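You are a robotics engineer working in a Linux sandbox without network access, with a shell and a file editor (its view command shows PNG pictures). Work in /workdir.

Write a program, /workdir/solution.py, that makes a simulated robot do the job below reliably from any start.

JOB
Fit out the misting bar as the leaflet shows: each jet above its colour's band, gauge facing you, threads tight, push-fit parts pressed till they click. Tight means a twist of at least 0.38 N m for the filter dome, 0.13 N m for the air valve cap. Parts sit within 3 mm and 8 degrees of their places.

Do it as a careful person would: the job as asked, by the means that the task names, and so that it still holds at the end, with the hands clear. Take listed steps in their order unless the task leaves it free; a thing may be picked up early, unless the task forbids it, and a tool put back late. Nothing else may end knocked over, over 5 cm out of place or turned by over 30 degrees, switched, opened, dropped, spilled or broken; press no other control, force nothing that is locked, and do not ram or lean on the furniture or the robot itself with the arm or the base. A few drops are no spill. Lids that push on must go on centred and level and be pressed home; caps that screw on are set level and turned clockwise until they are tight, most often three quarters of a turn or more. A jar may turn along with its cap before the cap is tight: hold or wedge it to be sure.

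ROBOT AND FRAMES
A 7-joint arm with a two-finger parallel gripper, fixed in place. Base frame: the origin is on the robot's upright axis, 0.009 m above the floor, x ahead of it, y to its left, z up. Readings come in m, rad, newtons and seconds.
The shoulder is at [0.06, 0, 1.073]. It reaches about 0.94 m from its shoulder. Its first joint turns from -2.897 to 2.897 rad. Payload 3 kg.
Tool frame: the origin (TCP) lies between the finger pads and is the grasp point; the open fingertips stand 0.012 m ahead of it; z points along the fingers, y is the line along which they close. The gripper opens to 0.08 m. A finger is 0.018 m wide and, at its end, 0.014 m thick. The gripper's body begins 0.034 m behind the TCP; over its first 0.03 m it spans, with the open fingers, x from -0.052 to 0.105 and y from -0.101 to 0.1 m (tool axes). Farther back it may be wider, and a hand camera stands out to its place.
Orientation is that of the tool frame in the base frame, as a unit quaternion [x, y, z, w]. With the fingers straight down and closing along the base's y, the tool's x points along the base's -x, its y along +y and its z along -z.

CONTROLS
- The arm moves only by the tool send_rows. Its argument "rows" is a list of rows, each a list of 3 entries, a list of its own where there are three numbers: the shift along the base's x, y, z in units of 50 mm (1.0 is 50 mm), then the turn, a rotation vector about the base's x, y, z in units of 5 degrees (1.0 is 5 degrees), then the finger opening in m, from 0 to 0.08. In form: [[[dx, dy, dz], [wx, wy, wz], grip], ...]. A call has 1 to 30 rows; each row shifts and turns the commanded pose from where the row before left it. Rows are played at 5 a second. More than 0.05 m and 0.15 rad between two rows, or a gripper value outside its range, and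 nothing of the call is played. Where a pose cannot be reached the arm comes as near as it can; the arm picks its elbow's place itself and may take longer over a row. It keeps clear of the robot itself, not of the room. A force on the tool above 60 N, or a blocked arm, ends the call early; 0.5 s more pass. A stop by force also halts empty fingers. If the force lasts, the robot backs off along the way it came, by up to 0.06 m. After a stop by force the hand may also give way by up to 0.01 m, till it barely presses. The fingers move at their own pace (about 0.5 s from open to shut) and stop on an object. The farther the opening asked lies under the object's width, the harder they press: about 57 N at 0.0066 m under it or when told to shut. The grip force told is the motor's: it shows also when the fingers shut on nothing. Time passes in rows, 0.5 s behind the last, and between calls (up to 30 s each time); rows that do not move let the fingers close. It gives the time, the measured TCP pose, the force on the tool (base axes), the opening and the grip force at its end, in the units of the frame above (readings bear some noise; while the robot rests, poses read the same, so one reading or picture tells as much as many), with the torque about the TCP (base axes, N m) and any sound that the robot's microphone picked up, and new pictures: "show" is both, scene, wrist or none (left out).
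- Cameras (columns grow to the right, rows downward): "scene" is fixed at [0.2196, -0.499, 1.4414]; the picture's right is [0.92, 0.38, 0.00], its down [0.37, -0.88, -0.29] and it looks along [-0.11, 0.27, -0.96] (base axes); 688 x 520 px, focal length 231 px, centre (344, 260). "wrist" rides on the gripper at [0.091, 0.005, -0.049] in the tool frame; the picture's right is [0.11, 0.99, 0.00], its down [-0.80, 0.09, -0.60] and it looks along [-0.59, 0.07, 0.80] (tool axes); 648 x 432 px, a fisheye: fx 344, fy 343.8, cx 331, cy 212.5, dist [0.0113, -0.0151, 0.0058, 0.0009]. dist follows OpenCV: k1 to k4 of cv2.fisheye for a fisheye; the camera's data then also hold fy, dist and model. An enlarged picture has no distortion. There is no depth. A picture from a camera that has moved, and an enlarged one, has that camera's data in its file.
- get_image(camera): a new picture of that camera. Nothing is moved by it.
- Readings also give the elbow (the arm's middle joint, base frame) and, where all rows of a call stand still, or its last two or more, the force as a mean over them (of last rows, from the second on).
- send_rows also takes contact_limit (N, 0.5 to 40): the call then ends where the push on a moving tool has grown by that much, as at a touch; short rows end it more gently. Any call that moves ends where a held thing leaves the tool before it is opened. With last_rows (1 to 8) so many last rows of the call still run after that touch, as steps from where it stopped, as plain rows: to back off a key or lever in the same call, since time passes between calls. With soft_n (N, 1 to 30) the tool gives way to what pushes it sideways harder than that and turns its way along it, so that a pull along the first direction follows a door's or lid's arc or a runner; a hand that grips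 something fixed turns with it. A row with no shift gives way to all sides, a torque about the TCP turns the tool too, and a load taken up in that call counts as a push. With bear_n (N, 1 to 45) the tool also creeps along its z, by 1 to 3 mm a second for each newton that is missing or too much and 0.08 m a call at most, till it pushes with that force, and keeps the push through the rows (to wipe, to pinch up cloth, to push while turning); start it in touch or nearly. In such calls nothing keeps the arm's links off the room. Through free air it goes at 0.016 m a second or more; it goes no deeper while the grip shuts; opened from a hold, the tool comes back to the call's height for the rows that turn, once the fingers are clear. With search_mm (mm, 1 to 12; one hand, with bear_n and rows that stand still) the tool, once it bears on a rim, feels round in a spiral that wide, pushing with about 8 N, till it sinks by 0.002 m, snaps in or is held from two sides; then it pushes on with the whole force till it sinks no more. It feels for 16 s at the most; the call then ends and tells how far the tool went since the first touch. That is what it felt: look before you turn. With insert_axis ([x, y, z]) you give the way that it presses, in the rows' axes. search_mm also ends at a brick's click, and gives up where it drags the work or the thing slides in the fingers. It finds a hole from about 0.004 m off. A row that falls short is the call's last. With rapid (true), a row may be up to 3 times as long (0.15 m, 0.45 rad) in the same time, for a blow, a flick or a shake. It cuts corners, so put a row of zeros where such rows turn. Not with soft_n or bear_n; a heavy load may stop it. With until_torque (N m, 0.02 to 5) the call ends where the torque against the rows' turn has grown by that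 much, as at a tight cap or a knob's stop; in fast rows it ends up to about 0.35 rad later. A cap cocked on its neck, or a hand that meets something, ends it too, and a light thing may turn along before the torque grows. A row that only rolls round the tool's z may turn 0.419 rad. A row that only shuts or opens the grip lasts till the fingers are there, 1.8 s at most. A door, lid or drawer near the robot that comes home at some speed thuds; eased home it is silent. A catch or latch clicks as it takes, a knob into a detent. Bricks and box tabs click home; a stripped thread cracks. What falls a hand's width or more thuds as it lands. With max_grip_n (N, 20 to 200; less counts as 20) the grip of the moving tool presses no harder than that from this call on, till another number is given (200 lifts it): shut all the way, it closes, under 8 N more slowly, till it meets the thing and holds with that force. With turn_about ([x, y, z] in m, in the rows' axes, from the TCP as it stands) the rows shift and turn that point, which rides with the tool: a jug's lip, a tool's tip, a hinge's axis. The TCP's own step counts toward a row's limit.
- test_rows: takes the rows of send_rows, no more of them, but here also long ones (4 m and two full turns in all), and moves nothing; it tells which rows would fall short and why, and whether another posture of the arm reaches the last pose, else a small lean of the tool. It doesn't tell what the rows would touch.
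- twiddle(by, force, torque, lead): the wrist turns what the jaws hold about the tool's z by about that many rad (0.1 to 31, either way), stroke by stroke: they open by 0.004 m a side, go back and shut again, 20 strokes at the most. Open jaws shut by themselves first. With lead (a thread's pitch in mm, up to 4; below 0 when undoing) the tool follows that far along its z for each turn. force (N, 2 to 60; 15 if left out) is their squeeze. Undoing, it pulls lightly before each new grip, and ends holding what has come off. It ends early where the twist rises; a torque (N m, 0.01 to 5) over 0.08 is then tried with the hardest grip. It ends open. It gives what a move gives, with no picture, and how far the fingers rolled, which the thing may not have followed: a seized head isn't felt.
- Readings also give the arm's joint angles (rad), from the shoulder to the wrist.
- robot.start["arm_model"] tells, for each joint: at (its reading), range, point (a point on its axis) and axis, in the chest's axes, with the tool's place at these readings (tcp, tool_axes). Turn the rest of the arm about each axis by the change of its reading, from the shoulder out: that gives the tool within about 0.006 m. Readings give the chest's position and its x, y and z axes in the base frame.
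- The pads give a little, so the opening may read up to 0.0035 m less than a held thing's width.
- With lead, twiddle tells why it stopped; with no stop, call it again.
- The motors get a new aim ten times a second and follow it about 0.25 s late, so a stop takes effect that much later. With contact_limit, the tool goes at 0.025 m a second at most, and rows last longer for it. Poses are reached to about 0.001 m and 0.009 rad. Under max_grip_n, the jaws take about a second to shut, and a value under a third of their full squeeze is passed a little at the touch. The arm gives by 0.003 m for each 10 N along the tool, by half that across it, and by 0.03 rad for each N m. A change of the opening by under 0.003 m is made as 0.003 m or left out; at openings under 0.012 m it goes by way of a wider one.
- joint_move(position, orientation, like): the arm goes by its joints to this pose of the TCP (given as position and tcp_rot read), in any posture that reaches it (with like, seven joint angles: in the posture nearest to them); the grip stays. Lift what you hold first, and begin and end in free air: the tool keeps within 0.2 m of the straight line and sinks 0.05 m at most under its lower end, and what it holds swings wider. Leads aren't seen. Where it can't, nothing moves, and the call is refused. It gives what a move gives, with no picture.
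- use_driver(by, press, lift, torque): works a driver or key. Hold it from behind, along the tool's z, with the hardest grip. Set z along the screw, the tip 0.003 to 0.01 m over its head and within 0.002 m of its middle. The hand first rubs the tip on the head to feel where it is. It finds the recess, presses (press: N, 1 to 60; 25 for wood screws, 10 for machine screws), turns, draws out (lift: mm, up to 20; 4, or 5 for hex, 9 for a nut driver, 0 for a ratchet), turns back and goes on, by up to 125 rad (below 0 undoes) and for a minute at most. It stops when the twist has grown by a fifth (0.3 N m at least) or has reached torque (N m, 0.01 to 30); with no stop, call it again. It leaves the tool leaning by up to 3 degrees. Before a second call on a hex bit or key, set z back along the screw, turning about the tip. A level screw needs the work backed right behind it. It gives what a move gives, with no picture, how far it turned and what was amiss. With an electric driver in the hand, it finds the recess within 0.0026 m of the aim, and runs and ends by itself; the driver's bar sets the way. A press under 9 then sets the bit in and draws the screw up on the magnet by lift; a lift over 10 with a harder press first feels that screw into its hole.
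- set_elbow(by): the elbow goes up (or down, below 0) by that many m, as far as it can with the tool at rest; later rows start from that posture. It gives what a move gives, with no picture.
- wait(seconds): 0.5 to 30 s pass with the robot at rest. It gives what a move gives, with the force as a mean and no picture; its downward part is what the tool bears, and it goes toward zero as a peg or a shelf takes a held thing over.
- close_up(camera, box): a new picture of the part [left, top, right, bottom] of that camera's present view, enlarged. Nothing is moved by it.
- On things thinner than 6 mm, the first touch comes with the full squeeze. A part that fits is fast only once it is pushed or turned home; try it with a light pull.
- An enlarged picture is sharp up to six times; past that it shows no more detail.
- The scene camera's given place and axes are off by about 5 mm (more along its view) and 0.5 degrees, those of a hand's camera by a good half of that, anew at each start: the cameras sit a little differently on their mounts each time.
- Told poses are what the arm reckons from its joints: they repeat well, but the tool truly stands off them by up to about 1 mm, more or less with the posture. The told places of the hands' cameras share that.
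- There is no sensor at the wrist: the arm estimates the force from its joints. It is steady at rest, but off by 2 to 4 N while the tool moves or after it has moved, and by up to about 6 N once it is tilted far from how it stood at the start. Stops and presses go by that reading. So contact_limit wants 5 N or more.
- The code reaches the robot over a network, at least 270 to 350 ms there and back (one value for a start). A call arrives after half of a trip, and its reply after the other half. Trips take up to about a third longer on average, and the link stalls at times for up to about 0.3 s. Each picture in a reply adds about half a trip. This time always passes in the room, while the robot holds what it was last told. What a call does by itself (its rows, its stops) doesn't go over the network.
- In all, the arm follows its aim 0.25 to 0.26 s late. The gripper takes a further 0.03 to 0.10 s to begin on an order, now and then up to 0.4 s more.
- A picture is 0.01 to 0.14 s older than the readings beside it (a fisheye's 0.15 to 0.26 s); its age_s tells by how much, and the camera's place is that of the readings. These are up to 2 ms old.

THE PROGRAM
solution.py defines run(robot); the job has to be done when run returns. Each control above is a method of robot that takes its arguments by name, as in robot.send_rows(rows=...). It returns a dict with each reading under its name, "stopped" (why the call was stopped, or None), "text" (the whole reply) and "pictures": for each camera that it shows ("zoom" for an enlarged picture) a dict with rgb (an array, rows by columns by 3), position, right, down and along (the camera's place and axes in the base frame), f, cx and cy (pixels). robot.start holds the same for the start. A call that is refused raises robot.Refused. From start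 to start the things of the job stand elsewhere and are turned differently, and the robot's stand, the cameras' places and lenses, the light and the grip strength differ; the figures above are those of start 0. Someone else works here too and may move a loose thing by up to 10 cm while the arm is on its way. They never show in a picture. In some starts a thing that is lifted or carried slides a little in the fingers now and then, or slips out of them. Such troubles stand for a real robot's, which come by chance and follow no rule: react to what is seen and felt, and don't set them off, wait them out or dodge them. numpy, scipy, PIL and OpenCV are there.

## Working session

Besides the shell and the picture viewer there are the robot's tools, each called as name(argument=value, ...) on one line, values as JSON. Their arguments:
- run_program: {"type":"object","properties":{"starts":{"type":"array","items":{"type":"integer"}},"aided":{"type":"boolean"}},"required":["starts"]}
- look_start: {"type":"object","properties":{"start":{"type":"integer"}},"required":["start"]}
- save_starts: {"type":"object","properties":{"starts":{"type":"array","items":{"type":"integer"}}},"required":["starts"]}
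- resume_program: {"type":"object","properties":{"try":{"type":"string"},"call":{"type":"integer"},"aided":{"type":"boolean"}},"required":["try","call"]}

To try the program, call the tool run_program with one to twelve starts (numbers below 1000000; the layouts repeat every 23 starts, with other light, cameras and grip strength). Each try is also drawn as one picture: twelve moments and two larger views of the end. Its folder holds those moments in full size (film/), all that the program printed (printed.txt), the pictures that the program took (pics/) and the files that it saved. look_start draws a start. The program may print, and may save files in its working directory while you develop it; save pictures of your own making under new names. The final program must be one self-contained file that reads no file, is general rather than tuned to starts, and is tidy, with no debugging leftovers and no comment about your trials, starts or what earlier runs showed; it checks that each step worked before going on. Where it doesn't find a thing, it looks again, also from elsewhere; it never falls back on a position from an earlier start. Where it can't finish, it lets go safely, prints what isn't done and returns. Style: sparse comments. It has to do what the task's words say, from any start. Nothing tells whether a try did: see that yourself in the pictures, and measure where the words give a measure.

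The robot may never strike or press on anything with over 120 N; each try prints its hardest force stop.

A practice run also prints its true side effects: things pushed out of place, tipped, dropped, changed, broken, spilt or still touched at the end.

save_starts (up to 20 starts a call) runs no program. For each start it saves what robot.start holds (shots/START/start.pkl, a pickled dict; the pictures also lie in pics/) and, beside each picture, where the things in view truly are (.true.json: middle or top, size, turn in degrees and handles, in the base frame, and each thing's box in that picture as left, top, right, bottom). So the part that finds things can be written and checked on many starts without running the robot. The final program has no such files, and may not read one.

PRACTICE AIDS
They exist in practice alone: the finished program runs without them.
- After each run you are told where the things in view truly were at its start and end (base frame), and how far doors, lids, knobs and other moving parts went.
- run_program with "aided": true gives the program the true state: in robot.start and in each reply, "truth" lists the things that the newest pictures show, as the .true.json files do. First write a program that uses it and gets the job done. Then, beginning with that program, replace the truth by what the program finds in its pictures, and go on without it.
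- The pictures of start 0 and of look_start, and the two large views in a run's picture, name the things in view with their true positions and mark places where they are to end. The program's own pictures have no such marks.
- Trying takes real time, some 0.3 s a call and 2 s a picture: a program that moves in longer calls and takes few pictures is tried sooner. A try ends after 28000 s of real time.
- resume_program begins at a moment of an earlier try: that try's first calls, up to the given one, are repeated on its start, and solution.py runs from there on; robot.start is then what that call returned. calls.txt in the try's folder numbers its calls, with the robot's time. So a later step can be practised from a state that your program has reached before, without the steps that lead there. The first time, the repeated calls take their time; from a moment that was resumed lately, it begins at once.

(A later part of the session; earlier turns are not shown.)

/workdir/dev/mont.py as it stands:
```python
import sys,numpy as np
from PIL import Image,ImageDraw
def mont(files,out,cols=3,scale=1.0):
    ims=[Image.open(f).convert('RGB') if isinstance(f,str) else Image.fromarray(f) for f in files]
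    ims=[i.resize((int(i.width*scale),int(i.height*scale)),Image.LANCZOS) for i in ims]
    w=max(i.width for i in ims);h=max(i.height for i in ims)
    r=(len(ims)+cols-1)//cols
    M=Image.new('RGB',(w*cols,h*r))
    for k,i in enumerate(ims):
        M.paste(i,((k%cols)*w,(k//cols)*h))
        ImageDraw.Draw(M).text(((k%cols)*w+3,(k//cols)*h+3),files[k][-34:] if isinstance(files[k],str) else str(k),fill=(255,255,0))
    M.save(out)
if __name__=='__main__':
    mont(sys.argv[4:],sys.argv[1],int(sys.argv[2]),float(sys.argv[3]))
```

```bash
cd /workdir; cat > dev/summ.py <<'E'
import json,pickle,numpy as np
for s in range(32):
    d=pickle.load(open(f'shots/{s}/start.pkl','rb'))
    th={}
    for c in ('scene','wrist'):
        for t in json.load(open(f'shots/{s}/pics/000_{c}.true.json'))['things']:
            th[(t['name'],tuple(t['centre']))]=t
    w=d['pictures']['wrist']
    print('==',s,d['position'],d['tcp_rot'],'f',w['f'],w['cx'],w['cy'],np.round(w['position']-d['position'],3),w['along'],w['right'],len(th))
    if s in (0,23,1,24):
      for k,t in sorted(th.items()):
        print('   ',t['name'],t['centre'],t['size'],t['yaw'],t['tilt'],t['foot_top_z'],{k:v for k,v in t.items() if k not in('name','centre','size','yaw','tilt','foot_top_z','box')})
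    else:
        print('   ',[(t['name'][-7:],t['tilt']) for k,t in sorted(th.items()) if 'riser' not in t['name']])
E
python3 dev/summ.py
```

```text
== 0 [0.4604, -0.1654, 1.0178] [0.0, 1.0, 0.0, 0.0] f 344.0 331.0 212.5 [-0.09   0.004  0.049] [ 0.5916  0.0656 -0.8035] [-0.1082  0.9942  0.0016] 16
    air valve cap [0.309, -0.766, 0.744] [0.041, 0.041, 0.026] -134.0 0 [0.731, 0.757] {}
    blue jet [0.205, -0.612, 0.74] [0.018, 0.018, 0.033] -54.0 90 [0.731, 0.749] {}
    filter dome [0.546, -0.337, 0.757] [0.055, 0.054, 0.069] 113.0 91 [0.73, 0.784] {}
    green jet [0.554, -0.686, 0.74] [0.018, 0.018, 0.033] -119.0 90 [0.731, 0.749] {}
    mesh cartridge [0.363, -0.66, 0.762] [0.032, 0.03, 0.063] 76.0 0 [0.731, 0.794] {}
    mist riser [0.321, -0.577, 0.778] [0.017, 0.017, 0.083] 145.0 0 [0.736, 0.819] {}
    mist riser [0.375, -0.545, 0.778] [0.017, 0.017, 0.083] 144.0 0 [0.736, 0.819] {}
    mist riser [0.43, -0.512, 0.778] [0.017, 0.017, 0.083] -162.0 0 [0.736, 0.819] {}
    mist riser [0.484, -0.48, 0.778] [0.017, 0.017, 0.083] 50.0 0 [0.736, 0.819] {}
    mist spreader [0.496, -0.232, 0.74] [0.022, 0.022, 0.02] 120.0 0 [0.731, 0.75] {}
    mist spreader [0.553, -0.137, 0.74] [0.022, 0.022, 0.02] 151.0 0 [0.731, 0.75] {}
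    orange jet [0.39, -0.334, 0.74] [0.018, 0.018, 0.033] 43.0 90 [0.731, 0.749] {}
    red jet [0.594, -0.59, 0.739] [0.018, 0.018, 0.033] -100.0 90 [0.729, 0.75] {}
    seal ring [0.713, -0.156, 0.759] [0.056, 0.056, 0.004] -145.0 0 [0.757, 0.761] {}
    small pressure gauge [0.602, -0.261, 0.765] [0.046, 0.023, 0.07] -2.0 0 [0.731, 0.8] {}
    valve float [0.642, -0.097, 0.75] [0.021, 0.021, 0.038] -32.0 0 [0.731, 0.769] {}
== 1 [0.1839, 0.3752, 1.0485] [0.0, 1.0, 0.0, 0.0] f 316.6 326.6 220.3 [-0.081 -0.004  0.047] [ 0.5832  0.0678 -0.8095] [-0.0102  0.997   0.0762] 16
    air valve cap [0.186, 0.586, 0.748] [0.037, 0.037, 0.024] -34.0 0 [0.736, 0.76] {}
    blue jet [0.482, 0.407, 0.745] [0.016, 0.016, 0.03] -155.0 90 [0.736, 0.753] {}
    filter dome [0.316, 0.749, 0.761] [0.05, 0.049, 0.062] 34.0 91 [0.736, 0.785] {}
    green jet [0.501, 0.098, 0.745] [0.016, 0.016, 0.03] 180.0 90 [0.736, 0.753] {}
    mesh cartridge [0.337, 0.347, 0.765] [0.029, 0.027, 0.058] 17.0 0 [0.737, 0.794] {}
    mist riser [0.505, 0.283, 0.779] [0.015, 0.015, 0.076] -109.0 0 [0.741, 0.817] {}
    mist riser [0.537, 0.235, 0.779] [0.015, 0.015, 0.076] -86.0 0 [0.741, 0.817] {}
    mist riser [0.568, 0.187, 0.779] [0.015, 0.015, 0.076] 159.0 0 [0.741, 0.817] {}
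    mist riser [0.6, 0.139, 0.779] [0.015, 0.015, 0.076] 16.0 0 [0.741, 0.817] {}
    mist spreader [0.414, 0.491, 0.745] [0.02, 0.02, 0.018] -144.0 0 [0.737, 0.754] {}
    mist spreader [0.464, 0.117, 0.745] [0.02, 0.02, 0.018] -6.0 0 [0.737, 0.754] {}
    orange jet [0.765, 0.276, 0.745] [0.016, 0.016, 0.03] -88.0 90 [0.733, 0.756] {}
    red jet [0.546, -0.02, 0.745] [0.016, 0.016, 0.03] 63.0 90 [0.736, 0.753] {}
    seal ring [0.265, 0.566, 0.762] [0.051, 0.051, 0.004] -55.0 0 [0.76, 0.764] {}
    small pressure gauge [0.677, 0.148, 0.747] [0.042, 0.021, 0.063] 104.0 90 [0.736, 0.758] {}
    valve float [0.676, -0.024, 0.754] [0.019, 0.019, 0.035] -133.0 0 [0.736, 0.771] {}
== 2 [0.3096, 0.3736, 1.1037] [0.0, 1.0, 0.0, 0.0] f 314.9 310.9 218.3 [-0.086  0.003  0.047] [ 0.592  0.039 -0.805] [0.0359 0.9966 0.0748] 16
    [('lve cap', 0), ('lue jet', 90), ('er dome', 91), ('een jet', 90), ('rtridge', 0), ('preader', 0), ('preader', 0), ('nge jet', 90), ('red jet', 90), ('al ring', 0), ('e gauge', 90), ('e float', 0)]
== 3 [0.2019, 0.3686, 1.0634] [0.0, 1.0, -0.001, 0.0] f 332.8 317.7 216.9 [-0.088 -0.003  0.052] [ 0.5143 -0.0441 -0.8564] [ 0.0808  0.9967 -0.0027] 16
    [('lve cap', 0), ('lue jet', 90), ('er dome', 91), ('een jet', 90), ('rtridge', 0), ('preader', 0), ('preader', 0), ('nge jet', 90), ('red jet', 90), ('al ring', 0), ('e gauge', 90), ('e float', 0)]
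== 4 [0.4364, 0.2116, 1.0801] [0.0, 1.0, 0.0, 0.0] f 308.0 305.6 223.9 [-0.091 -0.004  0.049] [ 0.6253 -0.0334 -0.7797] [-0.0301  0.9973 -0.0669] 16
    [('lve cap', 0), ('lue jet', 90), ('er dome', 91), ('een jet', 90), ('rtridge', 0), ('preader', 0), ('preader', 0), ('nge jet', 90), ('red jet', 90), ('al ring', 0), ('e gauge', 90), ('e float', 0)]
== 5 [0.3821, 0.1321, 1.0559] [0.0, 1.0, 0.0, 0.0] f 316.8 310.9 205.9 [-0.088 -0.001  0.05 ] [ 0.5568  0.0258 -0.8302] [-0.0234  0.9997  0.0154] 16
    [('lve cap', 0), ('lue jet', 90), ('er dome', 91), ('een jet', 90), ('rtridge', 0), ('preader', 0), ('preader', 0), ('nge jet', 90), ('red jet', 90), ('al ring', 0), ('e gauge', 0), ('e float', 0)]
== 6 [0.4003, 0.2743, 1.0883] [0.0, 1.0, 0.0, 0.0] f 298.7 319.9 217.9 [-0.086  0.003  0.053] [ 0.6138 -0.0228 -0.7891] [-0.0375  0.9976 -0.0579] 16
    [('lve cap', 0), ('lue jet', 90), ('er dome', 91), ('een jet', 90), ('rtridge', 0), ('preader', 0), ('preader', 0), ('nge jet', 90), ('red jet', 90), ('al ring', 0), ('e gauge', 90), ('e float', 0)]
== 7 [0.4164, 0.3745, 1.0093] [0.001, 1.0, 0.0, 0.001] f 332.1 314.1 216.8 [-0.092 -0.002  0.049] [ 0.6299 -0.0714 -0.7733] [ 0.1102  0.994  -0.002 ] 16
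    [('lve cap', 0), ('lue jet', 90), ('er dome', 91), ('een jet', 90), ('rtridge', 0), ('preader', 0), ('preader', 0), ('nge jet', 90), ('red jet', 90), ('al ring', 0), ('e gauge', 98), ('e float', 0)]
== 8 [0.375, 0.4155, 1.0542] [0.0, 1.0, 0.0, 0.0] f 336.3 317.9 222.2 [-0.088 -0.005  0.053] [ 0.6225  0.0523 -0.7809] [-0.1045  0.9944 -0.0168] 16
    [('lve cap', 0), ('lue jet', 90), ('er dome', 91), ('een jet', 90), ('rtridge', 0), ('preader', 0), ('preader', 0), ('nge jet', 90), ('red jet', 90), ('al ring', 0), ('e gauge', 90), ('e float', 0)]
== 9 [0.4022, 0.3423, 1.0113] [0.0, 1.0, 0.0, 0.0] f 315.8 330.2 229.0 [-0.091  0.003  0.048] [ 0.586  -0.0349 -0.8095] [0.0626 0.9981 0.0022] 16
    [('lve cap', 0), ('lue jet', 90), ('er dome', 91), ('een jet', 90), ('rtridge', 0), ('preader', 0), ('preader', 0), ('nge jet', 90), ('red jet', 90), ('al ring', 0), ('e gauge', 90), ('e float', 0)]
== 10 [0.4529, 0.1778, 1.0733] [0.0, 1.0, 0.0, 0.0] f 302.1 330.1 212.3 [-0.085 -0.002  0.05 ] [ 0.6121  0.0488 -0.7893] [-0.0509  0.9984  0.0223] 16
    [('lve cap', 0), ('lue jet', 90), ('er dome', 91), ('een jet', 90), ('rtridge', 0), ('preader', 0), ('preader', 0), ('nge jet', 90), ('red jet', 90), ('al ring', 0), ('e gauge', 90), ('e float', 0)]
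== 11 [0.1344, 0.3604, 1.0921] [0.0, 1.0, 0.0, 0.001] f 334.1 313.3 224.9 [-0.091 -0.     0.051] [ 0.5848 -0.0697 -0.8082] [ 0.0906  0.9957 -0.0204] 16
    [('lve cap', 0), ('lue jet', 90), ('er dome', 91), ('een jet', 90), ('rtridge', 0), ('preader', 0), ('preader', 0), ('nge jet', 90), ('red jet', 90), ('al ring', 0), ('e gauge', 90), ('e float', 0)]
== 12 [0.3956, 0.1161, 1.0025] [0.0, 1.0, 0.0, 0.0] f 315.9 333.8 218.4 [-0.085 -0.002  0.052] [ 0.5025  0.0185 -0.8644] [-0.0842  0.996  -0.0276] 16
    [('lve cap', 0), ('lue jet', 0), ('er dome', 91), ('een jet', 90), ('rtridge', 0), ('preader', 0), ('preader', 0), ('nge jet', 90), ('red jet', 90), ('al ring', 0), ('e gauge', 90), ('e float', 0)]
== 13 [0.437, -0.0987, 1.0651] [-0.001, 1.0, 0.0, 0.001] f 317.8 326.1 216.7 [-0.086  0.005  0.047] [ 0.5814  0.0254 -0.8133] [-0.0272  0.9996  0.0118] 16
    [('lve cap', 0), ('lue jet', 90), ('er dome', 91), ('een jet', 90), ('rtridge', 0), ('preader', 0), ('preader', 0), ('nge jet', 90), ('red jet', 90), ('al ring', 0), ('e gauge', 90), ('e float', 0)]
== 14 [0.4958, 0.1973, 1.0498] [0.0, 1.0, 0.0, 0.001] f 307.1 338.3 216.5 [-0.087 -0.001  0.049] [ 0.6141  0.0491 -0.7877] [-0.0653  0.9978  0.0114] 16
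    [('lve cap', 0), ('lue jet', 90), ('er dome', 91), ('een jet', 90), ('rtridge', 0), ('preader', 0), ('preader', 0), ('nge jet', 90), ('red jet', 90), ('al ring', 0), ('e gauge', 90), ('e float', 0)]
== 15 [0.5182, 0.0593, 1.1198] [0.0, 1.0, 0.001, -0.001] f 332.4 331.4 204.4 [-0.085  0.005  0.048] [ 0.6007  0.0385 -0.7985] [-0.0959  0.9951 -0.0242] 16
    [('lve cap', 0), ('lue jet', 90), ('er dome', 91), ('een jet', 90), ('rtridge', 0), ('preader', 0), ('preader', 0), ('nge jet', 90), ('red jet', 90), ('al ring', 0), ('e gauge', 90), ('e float', 0)]
== 16 [0.2301, 0.4796, 1.1067] [-0.001, 1.0, 0.0, 0.001] f 304.5 317.9 226.2 [-0.085 -0.001  0.053] [ 0.6109  0.0362 -0.7909] [-0.0045  0.9991  0.0422] 16
    [('lve cap', 0), ('lue jet', 90), ('er dome', 91), ('een jet', 90), ('rtridge', 0), ('preader', 0), ('preader', 0), ('nge jet', 90), ('red jet', 90), ('al ring', 0), ('e gauge', 90), ('e float', 0)]
== 17 [0.4076, 0.3433, 1.039] [0.0, 1.0, 0.0, 0.0] f 307.9 321.9 229.0 [-0.086  0.002  0.053] [ 0.5573  0.004  -0.8303] [-0.0332  0.9993 -0.0174] 16
    [('lve cap', 0), ('lue jet', 90), ('er dome', 91), ('een jet', 90), ('rtridge', 0), ('preader', 0), ('preader', 0), ('nge jet', 90), ('red jet', 90), ('al ring', 0), ('e gauge', 90), ('e float', 0)]
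== 18 [0.3732, 0.1404, 1.0696] [0.0, 1.0, 0.0, 0.0] f 343.3 310.9 214.1 [-0.09   0.004  0.05 ] [ 0.5013 -0.0568 -0.8635] [0.1195 0.9928 0.0041] 16
    [('lve cap', 0), ('lue jet', 90), ('er dome', 91), ('een jet', 90), ('rtridge', 0), ('preader', 0), ('preader', 0), ('nge jet', 90), ('red jet', 90), ('al ring', 0), ('e gauge', 90), ('e float', 0)]
== 19 [0.4082, 0.0737, 1.1147] [0.0, 1.0, 0.0, 0.0] f 326.9 304.6 213.9 [-0.093 -0.004  0.051] [ 0.5866 -0.0151 -0.8098] [0.0811 0.9959 0.0402] 16
    [('lve cap', 0), ('lue jet', 90), ('er dome', 91), ('een jet', 90), ('rtridge', 0), ('preader', 0), ('preader', 0), ('nge jet', 90), ('red jet', 90), ('al ring', 0), ('e gauge', 90), ('e float', 0)]
== 20 [0.4024, 0.0988, 1.0409] [0.0, 1.0, 0.0, 0.0] f 334.7 343.4 208.2 [-0.091  0.     0.049] [ 0.5208  0.0453 -0.8526] [-0.0154  0.9989  0.0436] 16
    [('lve cap', 0), ('lue jet', 90), ('er dome', 91), ('een jet', 90), ('rtridge', 0), ('preader', 0), ('preader', 0), ('preader', 0), ('nge jet', 90), ('red jet', 90), ('e gauge', 90), ('e float', 0)]
== 21 [0.3164, 0.4617, 1.0761] [0.0, 1.0, 0.0, 0.0] f 313.0 334.4 208.3 [-0.091 -0.     0.051] [ 0.5891  0.0266 -0.8077] [0.0308 0.998  0.0553] 16
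    [('lve cap', 0), ('lue jet', 90), ('er dome', 91), ('een jet', 90), ('rtridge', 0), ('preader', 0), ('preader', 0), ('nge jet', 90), ('red jet', 90), ('al ring', 0), ('e gauge', 90), ('e float', 0)]
== 22 [0.3258, 0.4553, 1.0931] [0.0, 1.0, 0.0, 0.0] f 305.6 343.4 212.2 [-0.087  0.002  0.049] [ 0.6057  0.0191 -0.7954] [0.0651 0.9952 0.0735] 16
    [('lve cap', 0), ('lue jet', 90), ('er dome', 91), ('een jet', 90), ('rtridge', 0), ('preader', 0), ('preader', 0), ('nge jet', 90), ('red jet', 90), ('al ring', 0), ('e gauge', 98), ('e float', 0)]
== 23 [0.3576, -0.1559, 1.0295] [-0.002, 1.0, 0.0, -0.001] f 346.2 330.3 228.6 [-0.089 -0.003  0.049] [ 0.5255  0.0575 -0.8489] [-0.0237  0.9983  0.053 ] 16
    air valve cap [0.31, -0.766, 0.744] [0.041, 0.041, 0.026] -134.0 0 [0.731, 0.757] {}
    blue jet [0.205, -0.612, 0.74] [0.018, 0.018, 0.033] -54.0 90 [0.731, 0.749] {}
    filter dome [0.546, -0.337, 0.757] [0.055, 0.054, 0.069] 113.0 91 [0.73, 0.784] {}
    green jet [0.555, -0.686, 0.74] [0.018, 0.018, 0.033] -119.0 90 [0.731, 0.749] {}
    mesh cartridge [0.363, -0.66, 0.762] [0.032, 0.03, 0.063] 76.0 0 [0.731, 0.794] {}
    mist riser [0.321, -0.577, 0.778] [0.017, 0.017, 0.083] 145.0 0 [0.736, 0.819] {}
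    mist riser [0.376, -0.545, 0.778] [0.017, 0.017, 0.083] 144.0 0 [0.736, 0.819] {}
    mist riser [0.43, -0.512, 0.778] [0.017, 0.017, 0.083] -162.0 0 [0.736, 0.819] {}
    mist riser [0.485, -0.48, 0.778] [0.017, 0.017, 0.083] 50.0 0 [0.736, 0.819] {}
    mist spreader [0.496, -0.231, 0.74] [0.022, 0.022, 0.02] 120.0 0 [0.731, 0.75] {}
    mist spreader [0.553, -0.136, 0.74] [0.022, 0.022, 0.02] 151.0 0 [0.731, 0.75] {}
    orange jet [0.39, -0.334, 0.74] [0.018, 0.018, 0.033] 43.0 90 [0.731, 0.749] {}
    red jet [0.589, -0.581, 0.739] [0.018, 0.018, 0.033] -76.0 90 [0.727, 0.752] {}
    seal ring [0.713, -0.156, 0.759] [0.056, 0.056, 0.004] -145.0 0 [0.757, 0.761] {}
    small pressure gauge [0.602, -0.261, 0.765] [0.046, 0.023, 0.07] -2.0 0 [0.731, 0.8] {}
    valve float [0.642, -0.097, 0.75] [0.021, 0.021, 0.038] -32.0 0 [0.731, 0.769] {}
== 24 [0.5384, -0.0438, 1.0721] [0.0, 1.0, 0.0, 0.0] f 318.3 305.5 218.9 [-0.087 -0.007  0.047] [ 0.5398  0.0412 -0.8408] [-0.089   0.996  -0.0084] 16
    air valve cap [0.186, 0.586, 0.748] [0.037, 0.037, 0.024] -34.0 0 [0.736, 0.76] {}
    blue jet [0.482, 0.407, 0.745] [0.016, 0.016, 0.03] -155.0 90 [0.736, 0.753] {}
    filter dome [0.316, 0.749, 0.761] [0.05, 0.049, 0.062] 34.0 91 [0.736, 0.785] {}
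    green jet [0.501, 0.098, 0.745] [0.016, 0.016, 0.03] 180.0 90 [0.736, 0.753] {}
    mesh cartridge [0.337, 0.347, 0.765] [0.029, 0.027, 0.058] 17.0 0 [0.737, 0.794] {}
    mist riser [0.505, 0.283, 0.779] [0.015, 0.015, 0.076] -109.0 0 [0.741, 0.817] {}
    mist riser [0.537, 0.235, 0.779] [0.015, 0.015, 0.076] -86.0 0 [0.741, 0.817] {}
    mist riser [0.568, 0.187, 0.779] [0.015, 0.015, 0.076] 159.0 0 [0.741, 0.817] {}
    mist riser [0.6, 0.139, 0.779] [0.015, 0.015, 0.076] 16.0 0 [0.741, 0.817] {}
    mist spreader [0.414, 0.491, 0.745] [0.02, 0.02, 0.018] -144.0 0 [0.737, 0.754] {}
    mist spreader [0.464, 0.117, 0.745] [0.02, 0.02, 0.018] -6.0 0 [0.737, 0.754] {}
    mist spreader [0.666, 0.398, 0.745] [0.02, 0.02, 0.018] -84.0 0 [0.737, 0.754] {}
    orange jet [0.759, 0.231, 0.745] [0.016, 0.016, 0.03] 108.0 81 [0.732, 0.759] {}
    red jet [0.546, -0.02, 0.745] [0.016, 0.016, 0.03] 63.0 90 [0.736, 0.753] {}
    small pressure gauge [0.677, 0.148, 0.747] [0.042, 0.021, 0.063] 104.0 90 [0.736, 0.758] {}
    valve float [0.676, -0.024, 0.754] [0.019, 0.019, 0.035] -133.0 0 [0.736, 0.771] {}
== 25 [0.2931, 0.3869, 1.1169] [0.0, 1.0, 0.0, 0.0] f 329.9 319.7 205.7 [-0.088 -0.002  0.051] [ 0.5471 -0.0053 -0.8371] [ 0.0053  1.     -0.0029] 16
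    [('lve cap', 0), ('lue jet', 90), ('er dome', 91), ('een jet', 90), ('rtridge', 0), ('preader', 0), ('preader', 0), ('nge jet', 90), ('red jet', 90), ('al ring', 0), ('e gauge', 90), ('e float', 0)]
== 26 [0.5155, 0.2075, 1.1222] [-0.001, 1.0, 0.0, 0.0] f 339.9 335.0 221.6 [-0.091  0.003  0.048] [ 0.5498 -0.0518 -0.8337] [ 0.0682  0.9975 -0.0171] 16
    [('lve cap', 0), ('lue jet', 90), ('er dome', 91), ('een jet', 90), ('rtridge', 0), ('preader', 0), ('preader', 0), ('nge jet', 90), ('red jet', 90), ('al ring', 0), ('e gauge', 90), ('e float', 0)]
== 27 [0.4407, 0.0117, 1.0951] [0.001, 1.0, 0.0, -0.001] f 306.9 315.7 227.4 [-0.083  0.001  0.049] [ 0.5055  0.0588 -0.8608] [-0.0675  0.9973  0.0284] 16
    [('lve cap', 0), ('lue jet', 90), ('er dome', 91), ('een jet', 90), ('rtridge', 0), ('preader', 0), ('preader', 0), ('nge jet', 90), ('red jet', 90), ('al ring', 0), ('e gauge', 90), ('e float', 0)]
== 28 [0.3823, -0.1331, 1.008] [0.0, 1.0, 0.0, 0.0] f 321.4 317.5 223.8 [-0.084  0.001  0.048] [ 0.6192  0.0347 -0.7845] [-0.0669  0.9977 -0.0085] 16
    [('lve cap', 0), ('lue jet', 90), ('er dome', 91), ('een jet', 90), ('rtridge', 0), ('preader', 0), ('preader', 0), ('nge jet', 90), ('red jet', 90), ('al ring', 0), ('e gauge', 0), ('e float', 0)]
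== 29 [0.4444, 0.1153, 1.0756] [0.0, 1.0, 0.0, 0.0] f 333.8 313.7 228.8 [-0.087  0.001  0.051] [ 0.6248  0.0248 -0.7805] [-0.0312  0.9995  0.0067] 16
    [('lve cap', 0), ('lue jet', 90), ('er dome', 91), ('een jet', 90), ('rtridge', 0), ('preader', 0), ('preader', 0), ('nge jet', 90), ('red jet', 90), ('al ring', 0), ('e gauge', 90), ('e float', 0)]
== 30 [-0.1182, 0.4706, 1.0363] [0.0, 1.0, 0.001, 0.0] f 327.4 314.4 224.3 [-0.091  0.002  0.05 ] [ 0.5144 -0.0157 -0.8574] [ 0.0063  0.9999 -0.0146] 16
    [('lve cap', 0), ('lue jet', 90), ('er dome', 91), ('een jet', 90), ('rtridge', 0), ('preader', 0), ('preader', 0), ('nge jet', 90), ('red jet', 90), ('al ring', 0), ('e gauge', 98), ('e float', 0)]
== 31 [0.0727, 0.4669, 1.0704] [0.001, 1.0, 0.0, 0.0] f 340.9 325.6 211.0 [-0.083 -0.003  0.048] [ 0.5925  0.0018 -0.8055] [0.0829 0.9946 0.0633] 16
    [('lve cap', 0), ('lue jet', 90), ('er dome', 91), ('een jet', 90), ('rtridge', 0), ('preader', 0), ('preader', 0), ('nge jet', 90), ('red jet', 90), ('al ring', 0), ('e gauge', 90), ('e float', 0)]
```

```bash
cd /workdir; cat > dev/base0.py <<'E'
import numpy as np, cv2, pickle
from scipy.spatial.transform import Rotation as Rot
from PIL import Image
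np.set_printoptions(precision=4,suppress=True,linewidth=200)
def unit(v):
    v=np.asarray(v,float); return v/np.linalg.norm(v)
class Arm:
    def __init__(s,robot):
        s.r=robot; s.take(robot.start); s.g=0.08; s.cp=s.p.copy(); s.cR=s.R.copy()
        w=robot.start['pictures'].get('wrist')
        if w is None: w=robot.get_image(camera='wrist')['pictures']['wrist']
        s.camp=s.R.T@(w['position']-s.p); s.camR=s.R.T@np.array([w['right'],w['down'],w['along']]).T
    def take(s,o):
        s.o=o
        if 'position' in o:
            s.p=np.array(o['position']); s.R=Rot.from_quat(o['tcp_rot']).as_matrix(); s.q=np.array(o['joint angles'])
        return o
    def go(s,p=None,R=None,g=None,step=0.04,**k):
        p=s.p if p is None else np.asarray(p,float); R=s.R if R is None else R
        if g is not None: s.g=g
        d=p-s.p; w=Rot.from_matrix(R@s.R.T).as_rotvec()
        n=int(max(1,np.ceil(np.linalg.norm(d)/step),np.ceil(np.linalg.norm(w)/0.13)))
        rows=[[list(d/n/0.05),list(np.degrees(w)/n/5),s.g]]*n
        while rows:
            o=s.take(s.r.send_rows(rows=rows[:30],**k)); rows=rows[30:]
            if o['stopped']: print('STOP',o['stopped']); break
        return o
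    def lookpose(s,target,az,el,dist):
        # camera at azimuth az, elevation el from the target
        a=-np.array([np.cos(el)*np.cos(az),np.cos(el)*np.sin(az),np.sin(el)])
        r=np.array([np.sin(az),-np.cos(az),0]); C=np.array([r,np.cross(a,r),a]).T
        R=C@s.camR.T
        return np.asarray(target)-a*dist-R@s.camp,R
def down(yaw): return Rot.from_euler('z',yaw).as_matrix()@np.diag([-1.,1,-1])
def proj(c,P):
    P=np.asarray(P,float); d=P-c['position']; x,y,z=d@c['right'],d@c['down'],d@c['along']
    if c.get('model')=='fisheye':
        r=np.hypot(x,y)+1e-12; t=np.arctan2(r,z); k=c['dist']; td=t*(1+k[0]*t**2+k[1]*t**4+k[2]*t**6+k[3]*t**8)
        return np.stack([c['cx']+c['f']*td*x/r,c['cy']+c['fy']*td*y/r],-1)
    return np.stack([c['cx']+c['f']*x/z,c['cy']+c.get('fy',c['f'])*y/z],-1)
E
cat > dev/e1.py <<'E'
def run(robot):
    A=Arm(robot)
    print(robot.start.get('truth'))
    o=robot.close_up(camera='scene',box=[220,45,430,240]); print(o['text']); print({k:(v if k!='rgb' else v.shape) for k,v in o['pictures']['zoom'].items()})
    for b in ([220,70,335,156],[315,45,430,131],[245,150,360,236],[320,120,435,206]):
        o=robot.close_up(camera='scene',box=b)
    for b in ([220,240,335,326],[300,200,415,286],[380,190,495,276],[200,330,315,416],[350,290,465,376],[430,230,545,316]):
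        o=robot.close_up(camera='scene',box=b)
        print(o.get('truth'))
E
cat dev/base0.py dev/e1.py > solution.py
```

```text
(no output)
```

run_program(starts=[7], aided=true)

```text
start 7: the program ran to its end; ended at 5 s after 11 calls; force stops 0; side effects: none; picture: runs/004_start7/film.png
truly, at the start (base frame, m): seal ring middle [-0.002, 0.678, 0.76], turned -56.0 degrees; valve float middle [0.233, 0.578, 0.751], turned -162.0 degrees; mesh cartridge middle [0.057, 0.758, 0.763], turned 35.0 degrees; filter dome middle [0.206, 0.485, 0.758], turned 119.0 degrees; air valve cap middle [0.514, 0.323, 0.745], turned 36.0 degrees; small pressure gauge middle [0.24, 0.661, 0.748], turned -33.0 degrees; mist riser middle [0.365, 0.556, 0.777], turned 63.0 degrees; mist riser middle [0.414, 0.523, 0.777], turned -44.0 degrees; mist riser middle [0.464, 0.489, 0.777], turned -176.0 degrees; mist riser middle [0.514, 0.456, 0.777], turned 96.0 degrees; blue jet middle [0.4, 0.368, 0.741], turned 83.0 degrees; orange jet middle [0.439, 0.383, 0.741], turned 123.0 degrees; green jet middle [0.542, 0.51, 0.749], turned -102.0 degrees; red jet middle [0.444, 0.569, 0.749], turned 115.0 degrees; mist spreader middle [0.607, 0.425, 0.742], turned 85.0 degrees; mist spreader middle [0.292, 0.405, 0.742], turned -153.0 degrees
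truly, at the end (base frame, m): seal ring middle [-0.002, 0.678, 0.76], turned -56.0 degrees; valve float middle [0.233, 0.578, 0.751], turned -162.0 degrees; mesh cartridge middle [0.057, 0.758, 0.763], turned 35.0 degrees; filter dome middle [0.206, 0.485, 0.758], turned 119.0 degrees; air valve cap middle [0.514, 0.323, 0.745], turned 36.0 degrees; small pressure gauge middle [0.24, 0.661, 0.748], turned -33.0 degrees; mist riser middle [0.365, 0.556, 0.777], turned 63.0 degrees; mist riser middle [0.414, 0.523, 0.777], turned -44.0 degrees; mist riser middle [0.464, 0.489, 0.777], turned -176.0 degrees; mist riser middle [0.514, 0.456, 0.777], turned 96.0 degrees; blue jet middle [0.4, 0.368, 0.741], turned 83.0 degrees; orange jet middle [0.439, 0.383, 0.741], turned 123.0 degrees; green jet middle [0.542, 0.51, 0.749], turned -102.0 degrees; red jet middle [0.444, 0.569, 0.749], turned 115.0 degrees; mist spreader middle [0.607, 0.425, 0.742], turned 85.0 degrees; mist spreader middle [0.292, 0.405, 0.742], turned -153.0 degrees
w': 85.0, 'tilt': 0, 'foot_top_z': [0.733, 0.751]}, {'name': 'mist spreader', 'centre': [0.292, 0.405, 0.742], 'size': [0.021, 0.021, 0.018], 'yaw': -153.0, 'tilt': 0, 'foot_top_z': [0.733, 0.751]}]
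[{'name': 'seal ring', 'centre': [-0.002, 0.678, 0.76], 'size': [0.053, 0.053, 0.004], 'yaw': -56.0, 'tilt': 0, 'foot_top_z': [0.758, 0.762]}, {'name': 'valve float', 'centre': [0.233, 0.578, 0.751], 'size': [0.02, 0.02, 0.036], 'yaw': -162.0, 'tilt': 0, 'foot_top_z': [0.733, 0.769]}, {'name': 'mesh cartridge', 'centre': [0.057, 0.758, 0.763], 'size': [0.03, 0.028, 0.06], 'yaw': 35.0, 'tilt': 0, 'foot_top_z': [0.733, 0.793]}, {'name': 'filter dome', 'centre': [0.206, 0.485, 0.758], 'size': [0.052, 0.051, 0.065], 'yaw': 119.0, 'tilt': 91, 'foot_top_z': [0.732, 0.784]}, {'name': 'air valve cap', 'centre': [0.514, 0.323, 0.745], 'size': [0.038, 0.038, 0.025], 'yaw': 36.0, 'tilt': 0, 'foot_top_z': [0.733, 0.758]}, {'name': 'small pressure gauge', 'centre': [0.24, 0.661, 0.748], 'size': [0.044, 0.022, 0.066], 'yaw': -33.0, 'tilt': 98, 'foot_top_z': [0.733, 0.764]}, {'name': 'mist riser', 'centre': [0.365, 0.556, 0.777], 'size': [0.016, 0.016, 0.079], 'yaw': 63.0, 'tilt': 0, 'foot_top_z': [0.738, 0.817]}, {'name': 'mist riser', 'centre': [0.414, 0.523, 0.777], 'size': [0.016, 0.016, 0.079], 'yaw': -44.0, 'tilt': 0, 'foot_top_z': [0.738, 0.817]}, {'name': 'mist riser', 'centre': [0.464, 0.489, 0.777], 'size': [0.016, 0.016, 0.079], 'yaw': -176.0, 'tilt': 0, 'foot_top_z': [0.738, 0.817]}, {'name': 'mist riser', 'centre': [0.514, 0.456, 0.777], 'size': [0.016, 0.016, 0.079], 'yaw': 96.0, 'tilt': 0, 'foot_top_z': [0.738, 0.817]}, {'name': 'blue jet', 'centre': [0.4, 0.368, 0.741], 'size': [0.017, 0.017, 0.031], 'yaw': 83.0, 'tilt': 90, 'foot_top_z': [0.733, 0.75]}, {'name': 'orange jet', 'centre': [0.439, 0.383, 0.741], 'size': [0.017, 0.017, 0.031], 'yaw': 123.0, 'tilt': 90, 'foot_top_z': [0.733, 0.75]}, {'name': 'green jet', 'centre': [0.542, 0.51, 0.749], 'size': [0.017, 0.017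, 0.031], 'yaw': -102.0, 'tilt': 90, 'foot_top_z': [0.741, 0.758]}, {'name': 'red jet', 'centre': [0.444, 0.569, 0.749], 'size': [0.017, 0.017, 0.031], 'yaw': 115.0, 'tilt': 90, 'foot_top_z': [0.741, 0.758]}, {'name': 'mist spreader', 'centre': [0.607, 0.425, 0.742], 'size': [0.021, 0.021, 0.018], 'yaw': 85.0, 'tilt': 0, 'foot_top_z': [0.733, 0.751]}, {'name': 'mist spreader', 'centre': [0.292, 0.405, 0.742], 'size': [0.021, 0.021, 0.018], 'yaw': -153.0, 'tilt': 0, 'foot_top_z': [0.733, 0.751]}]
```

```bash
cd /workdir; ls runs/004_start7 runs/004_start7/pics; sed -n 2,20p runs/004_start7/printed.txt | cut -c1-400; cat runs/004_start7/calls.txt; python3 dev/mont.py /tmp/m.png 2 1.3 $(ls runs/004_start7/pics/*zoom*.png | sed -n 2,5p); python3 dev/mont.py /tmp/m2.png 3 1 $(ls runs/004_start7/pics/*zoom*.png | sed -n 6,11p)
```

```text
runs/004_start7:
calls.txt
film
film.png
pics
printed.txt
solution.py

runs/004_start7/pics:
000_scene.json
000_scene.png
000_wrist.json
000_wrist.png
001_zoom.json
001_zoom.png
002_zoom.json
002_zoom.png
003_zoom.json
003_zoom.png
004_zoom.json
004_zoom.png
005_zoom.json
005_zoom.png
006_zoom.json
006_zoom.png
007_zoom.json
007_zoom.png
008_zoom.json
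008_zoom.png
009_zoom.json
009_zoom.png
010_zoom.json
010_zoom.png
011_zoom.json
011_zoom.png
2.67 times; it has an f, cx and cy of its own
{'position': array([0.0515, 0.501 , 1.2976]), 'right': array([ 0.5448, -0.8386,  0.    ]), 'down': array([-0.7185, -0.4668, -0.5155]), 'along': array([ 0.4323,  0.2809, -0.8569]), 'f': 747.2, 'cx': 394.7, 'cy': 573.3, 'age_s': 0.044, 'rgb': (520, 688, 3)}
[{'name': 'seal ring', 'centre': [-0.002, 0.678, 0.76], 'size': [0.053, 0.053, 0.004], 'yaw': -56.0, 'tilt': 0, 'foot_top_z': [0.758, 0.762]}, {'name': 'valve float', 'centre': [0.233, 0.578, 0.751], 'size': [0.02, 0.02, 0.036], 'yaw': -162.0, 'tilt': 0, 'foot_top_z': [0.733, 0.769]}, {'name': 'mesh cartridge', 'centre': [0.057, 0.758, 0.763], 'size': [0.03, 0.028, 0.06], 'yaw': 35.0, 'tilt': 0, '
[{'name': 'seal ring', 'centre': [-0.002, 0.678, 0.76], 'size': [0.053, 0.053, 0.004], 'yaw': -56.0, 'tilt': 0, 'foot_top_z': [0.758, 0.762]}, {'name': 'valve float', 'centre': [0.233, 0.578, 0.751], 'size': [0.02, 0.02, 0.036], 'yaw': -162.0, 'tilt': 0, 'foot_top_z': [0.733, 0.769]}, {'name': 'mesh cartridge', 'centre': [0.057, 0.758, 0.763], 'size': [0.03, 0.028, 0.06], 'yaw': 35.0, 'tilt': 0, '
[{'name': 'seal ring', 'centre': [-0.002, 0.678, 0.76], 'size': [0.053, 0.053, 0.004], 'yaw': -56.0, 'tilt': 0, 'foot_top_z': [0.758, 0.762]}, {'name': 'valve float', 'centre': [0.233, 0.578, 0.751], 'size': [0.02, 0.02, 0.036], 'yaw': -162.0, 'tilt': 0, 'foot_top_z': [0.733, 0.769]}, {'name': 'mesh cartridge', 'centre': [0.057, 0.758, 0.763], 'size': [0.03, 0.028, 0.06], 'yaw': 35.0, 'tilt': 0, '
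[{'name': 'seal ring', 'centre': [-0.002, 0.678, 0.76], 'size': [0.053, 0.053, 0.004], 'yaw': -56.0, 'tilt': 0, 'foot_top_z': [0.758, 0.762]}, {'name': 'valve float', 'centre': [0.233, 0.578, 0.751], 'size': [0.02, 0.02, 0.036], 'yaw': -162.0, 'tilt': 0, 'foot_top_z': [0.733, 0.769]}, {'name': 'mesh cartridge', 'centre': [0.057, 0.758, 0.763], 'size': [0.03, 0.028, 0.06], 'yaw': 35.0, 'tilt': 0, '
[{'name': 'seal ring', 'centre': [-0.002, 0.678, 0.76], 'size': [0.053, 0.053, 0.004], 'yaw': -56.0, 'tilt': 0, 'foot_top_z': [0.758, 0.762]}, {'name': 'valve float', 'centre': [0.233, 0.578, 0.751], 'size': [0.02, 0.02, 0.036], 'yaw': -162.0, 'tilt': 0, 'foot_top_z': [0.733, 0.769]}, {'name': 'mesh cartridge', 'centre': [0.057, 0.758, 0.763], 'size': [0.03, 0.028, 0.06], 'yaw': 35.0, 'tilt': 0, '
[{'name': 'seal ring', 'centre': [-0.002, 0.678, 0.76], 'size': [0.053, 0.053, 0.004], 'yaw': -56.0, 'tilt': 0, 'foot_top_z': [0.758, 0.762]}, {'name': 'valve float', 'centre': [0.233, 0.578, 0.751], 'size': [0.02, 0.02, 0.036], 'yaw': -162.0, 'tilt': 0, 'foot_top_z': [0.733, 0.769]}, {'name': 'mesh cartridge', 'centre': [0.057, 0.758, 0.763], 'size': [0.03, 0.028, 0.06], 'yaw': 35.0, 'tilt': 0, '
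1 0.2 s close_up
2 0.7 s close_up
3 1.1 s close_up
4 1.6 s close_up
5 2.1 s close_up
6 2.5 s close_up
7 3.0 s close_up
8 3.5 s close_up
9 3.9 s close_up
10 4.4 s close_up
11 4.9 s close_up
```

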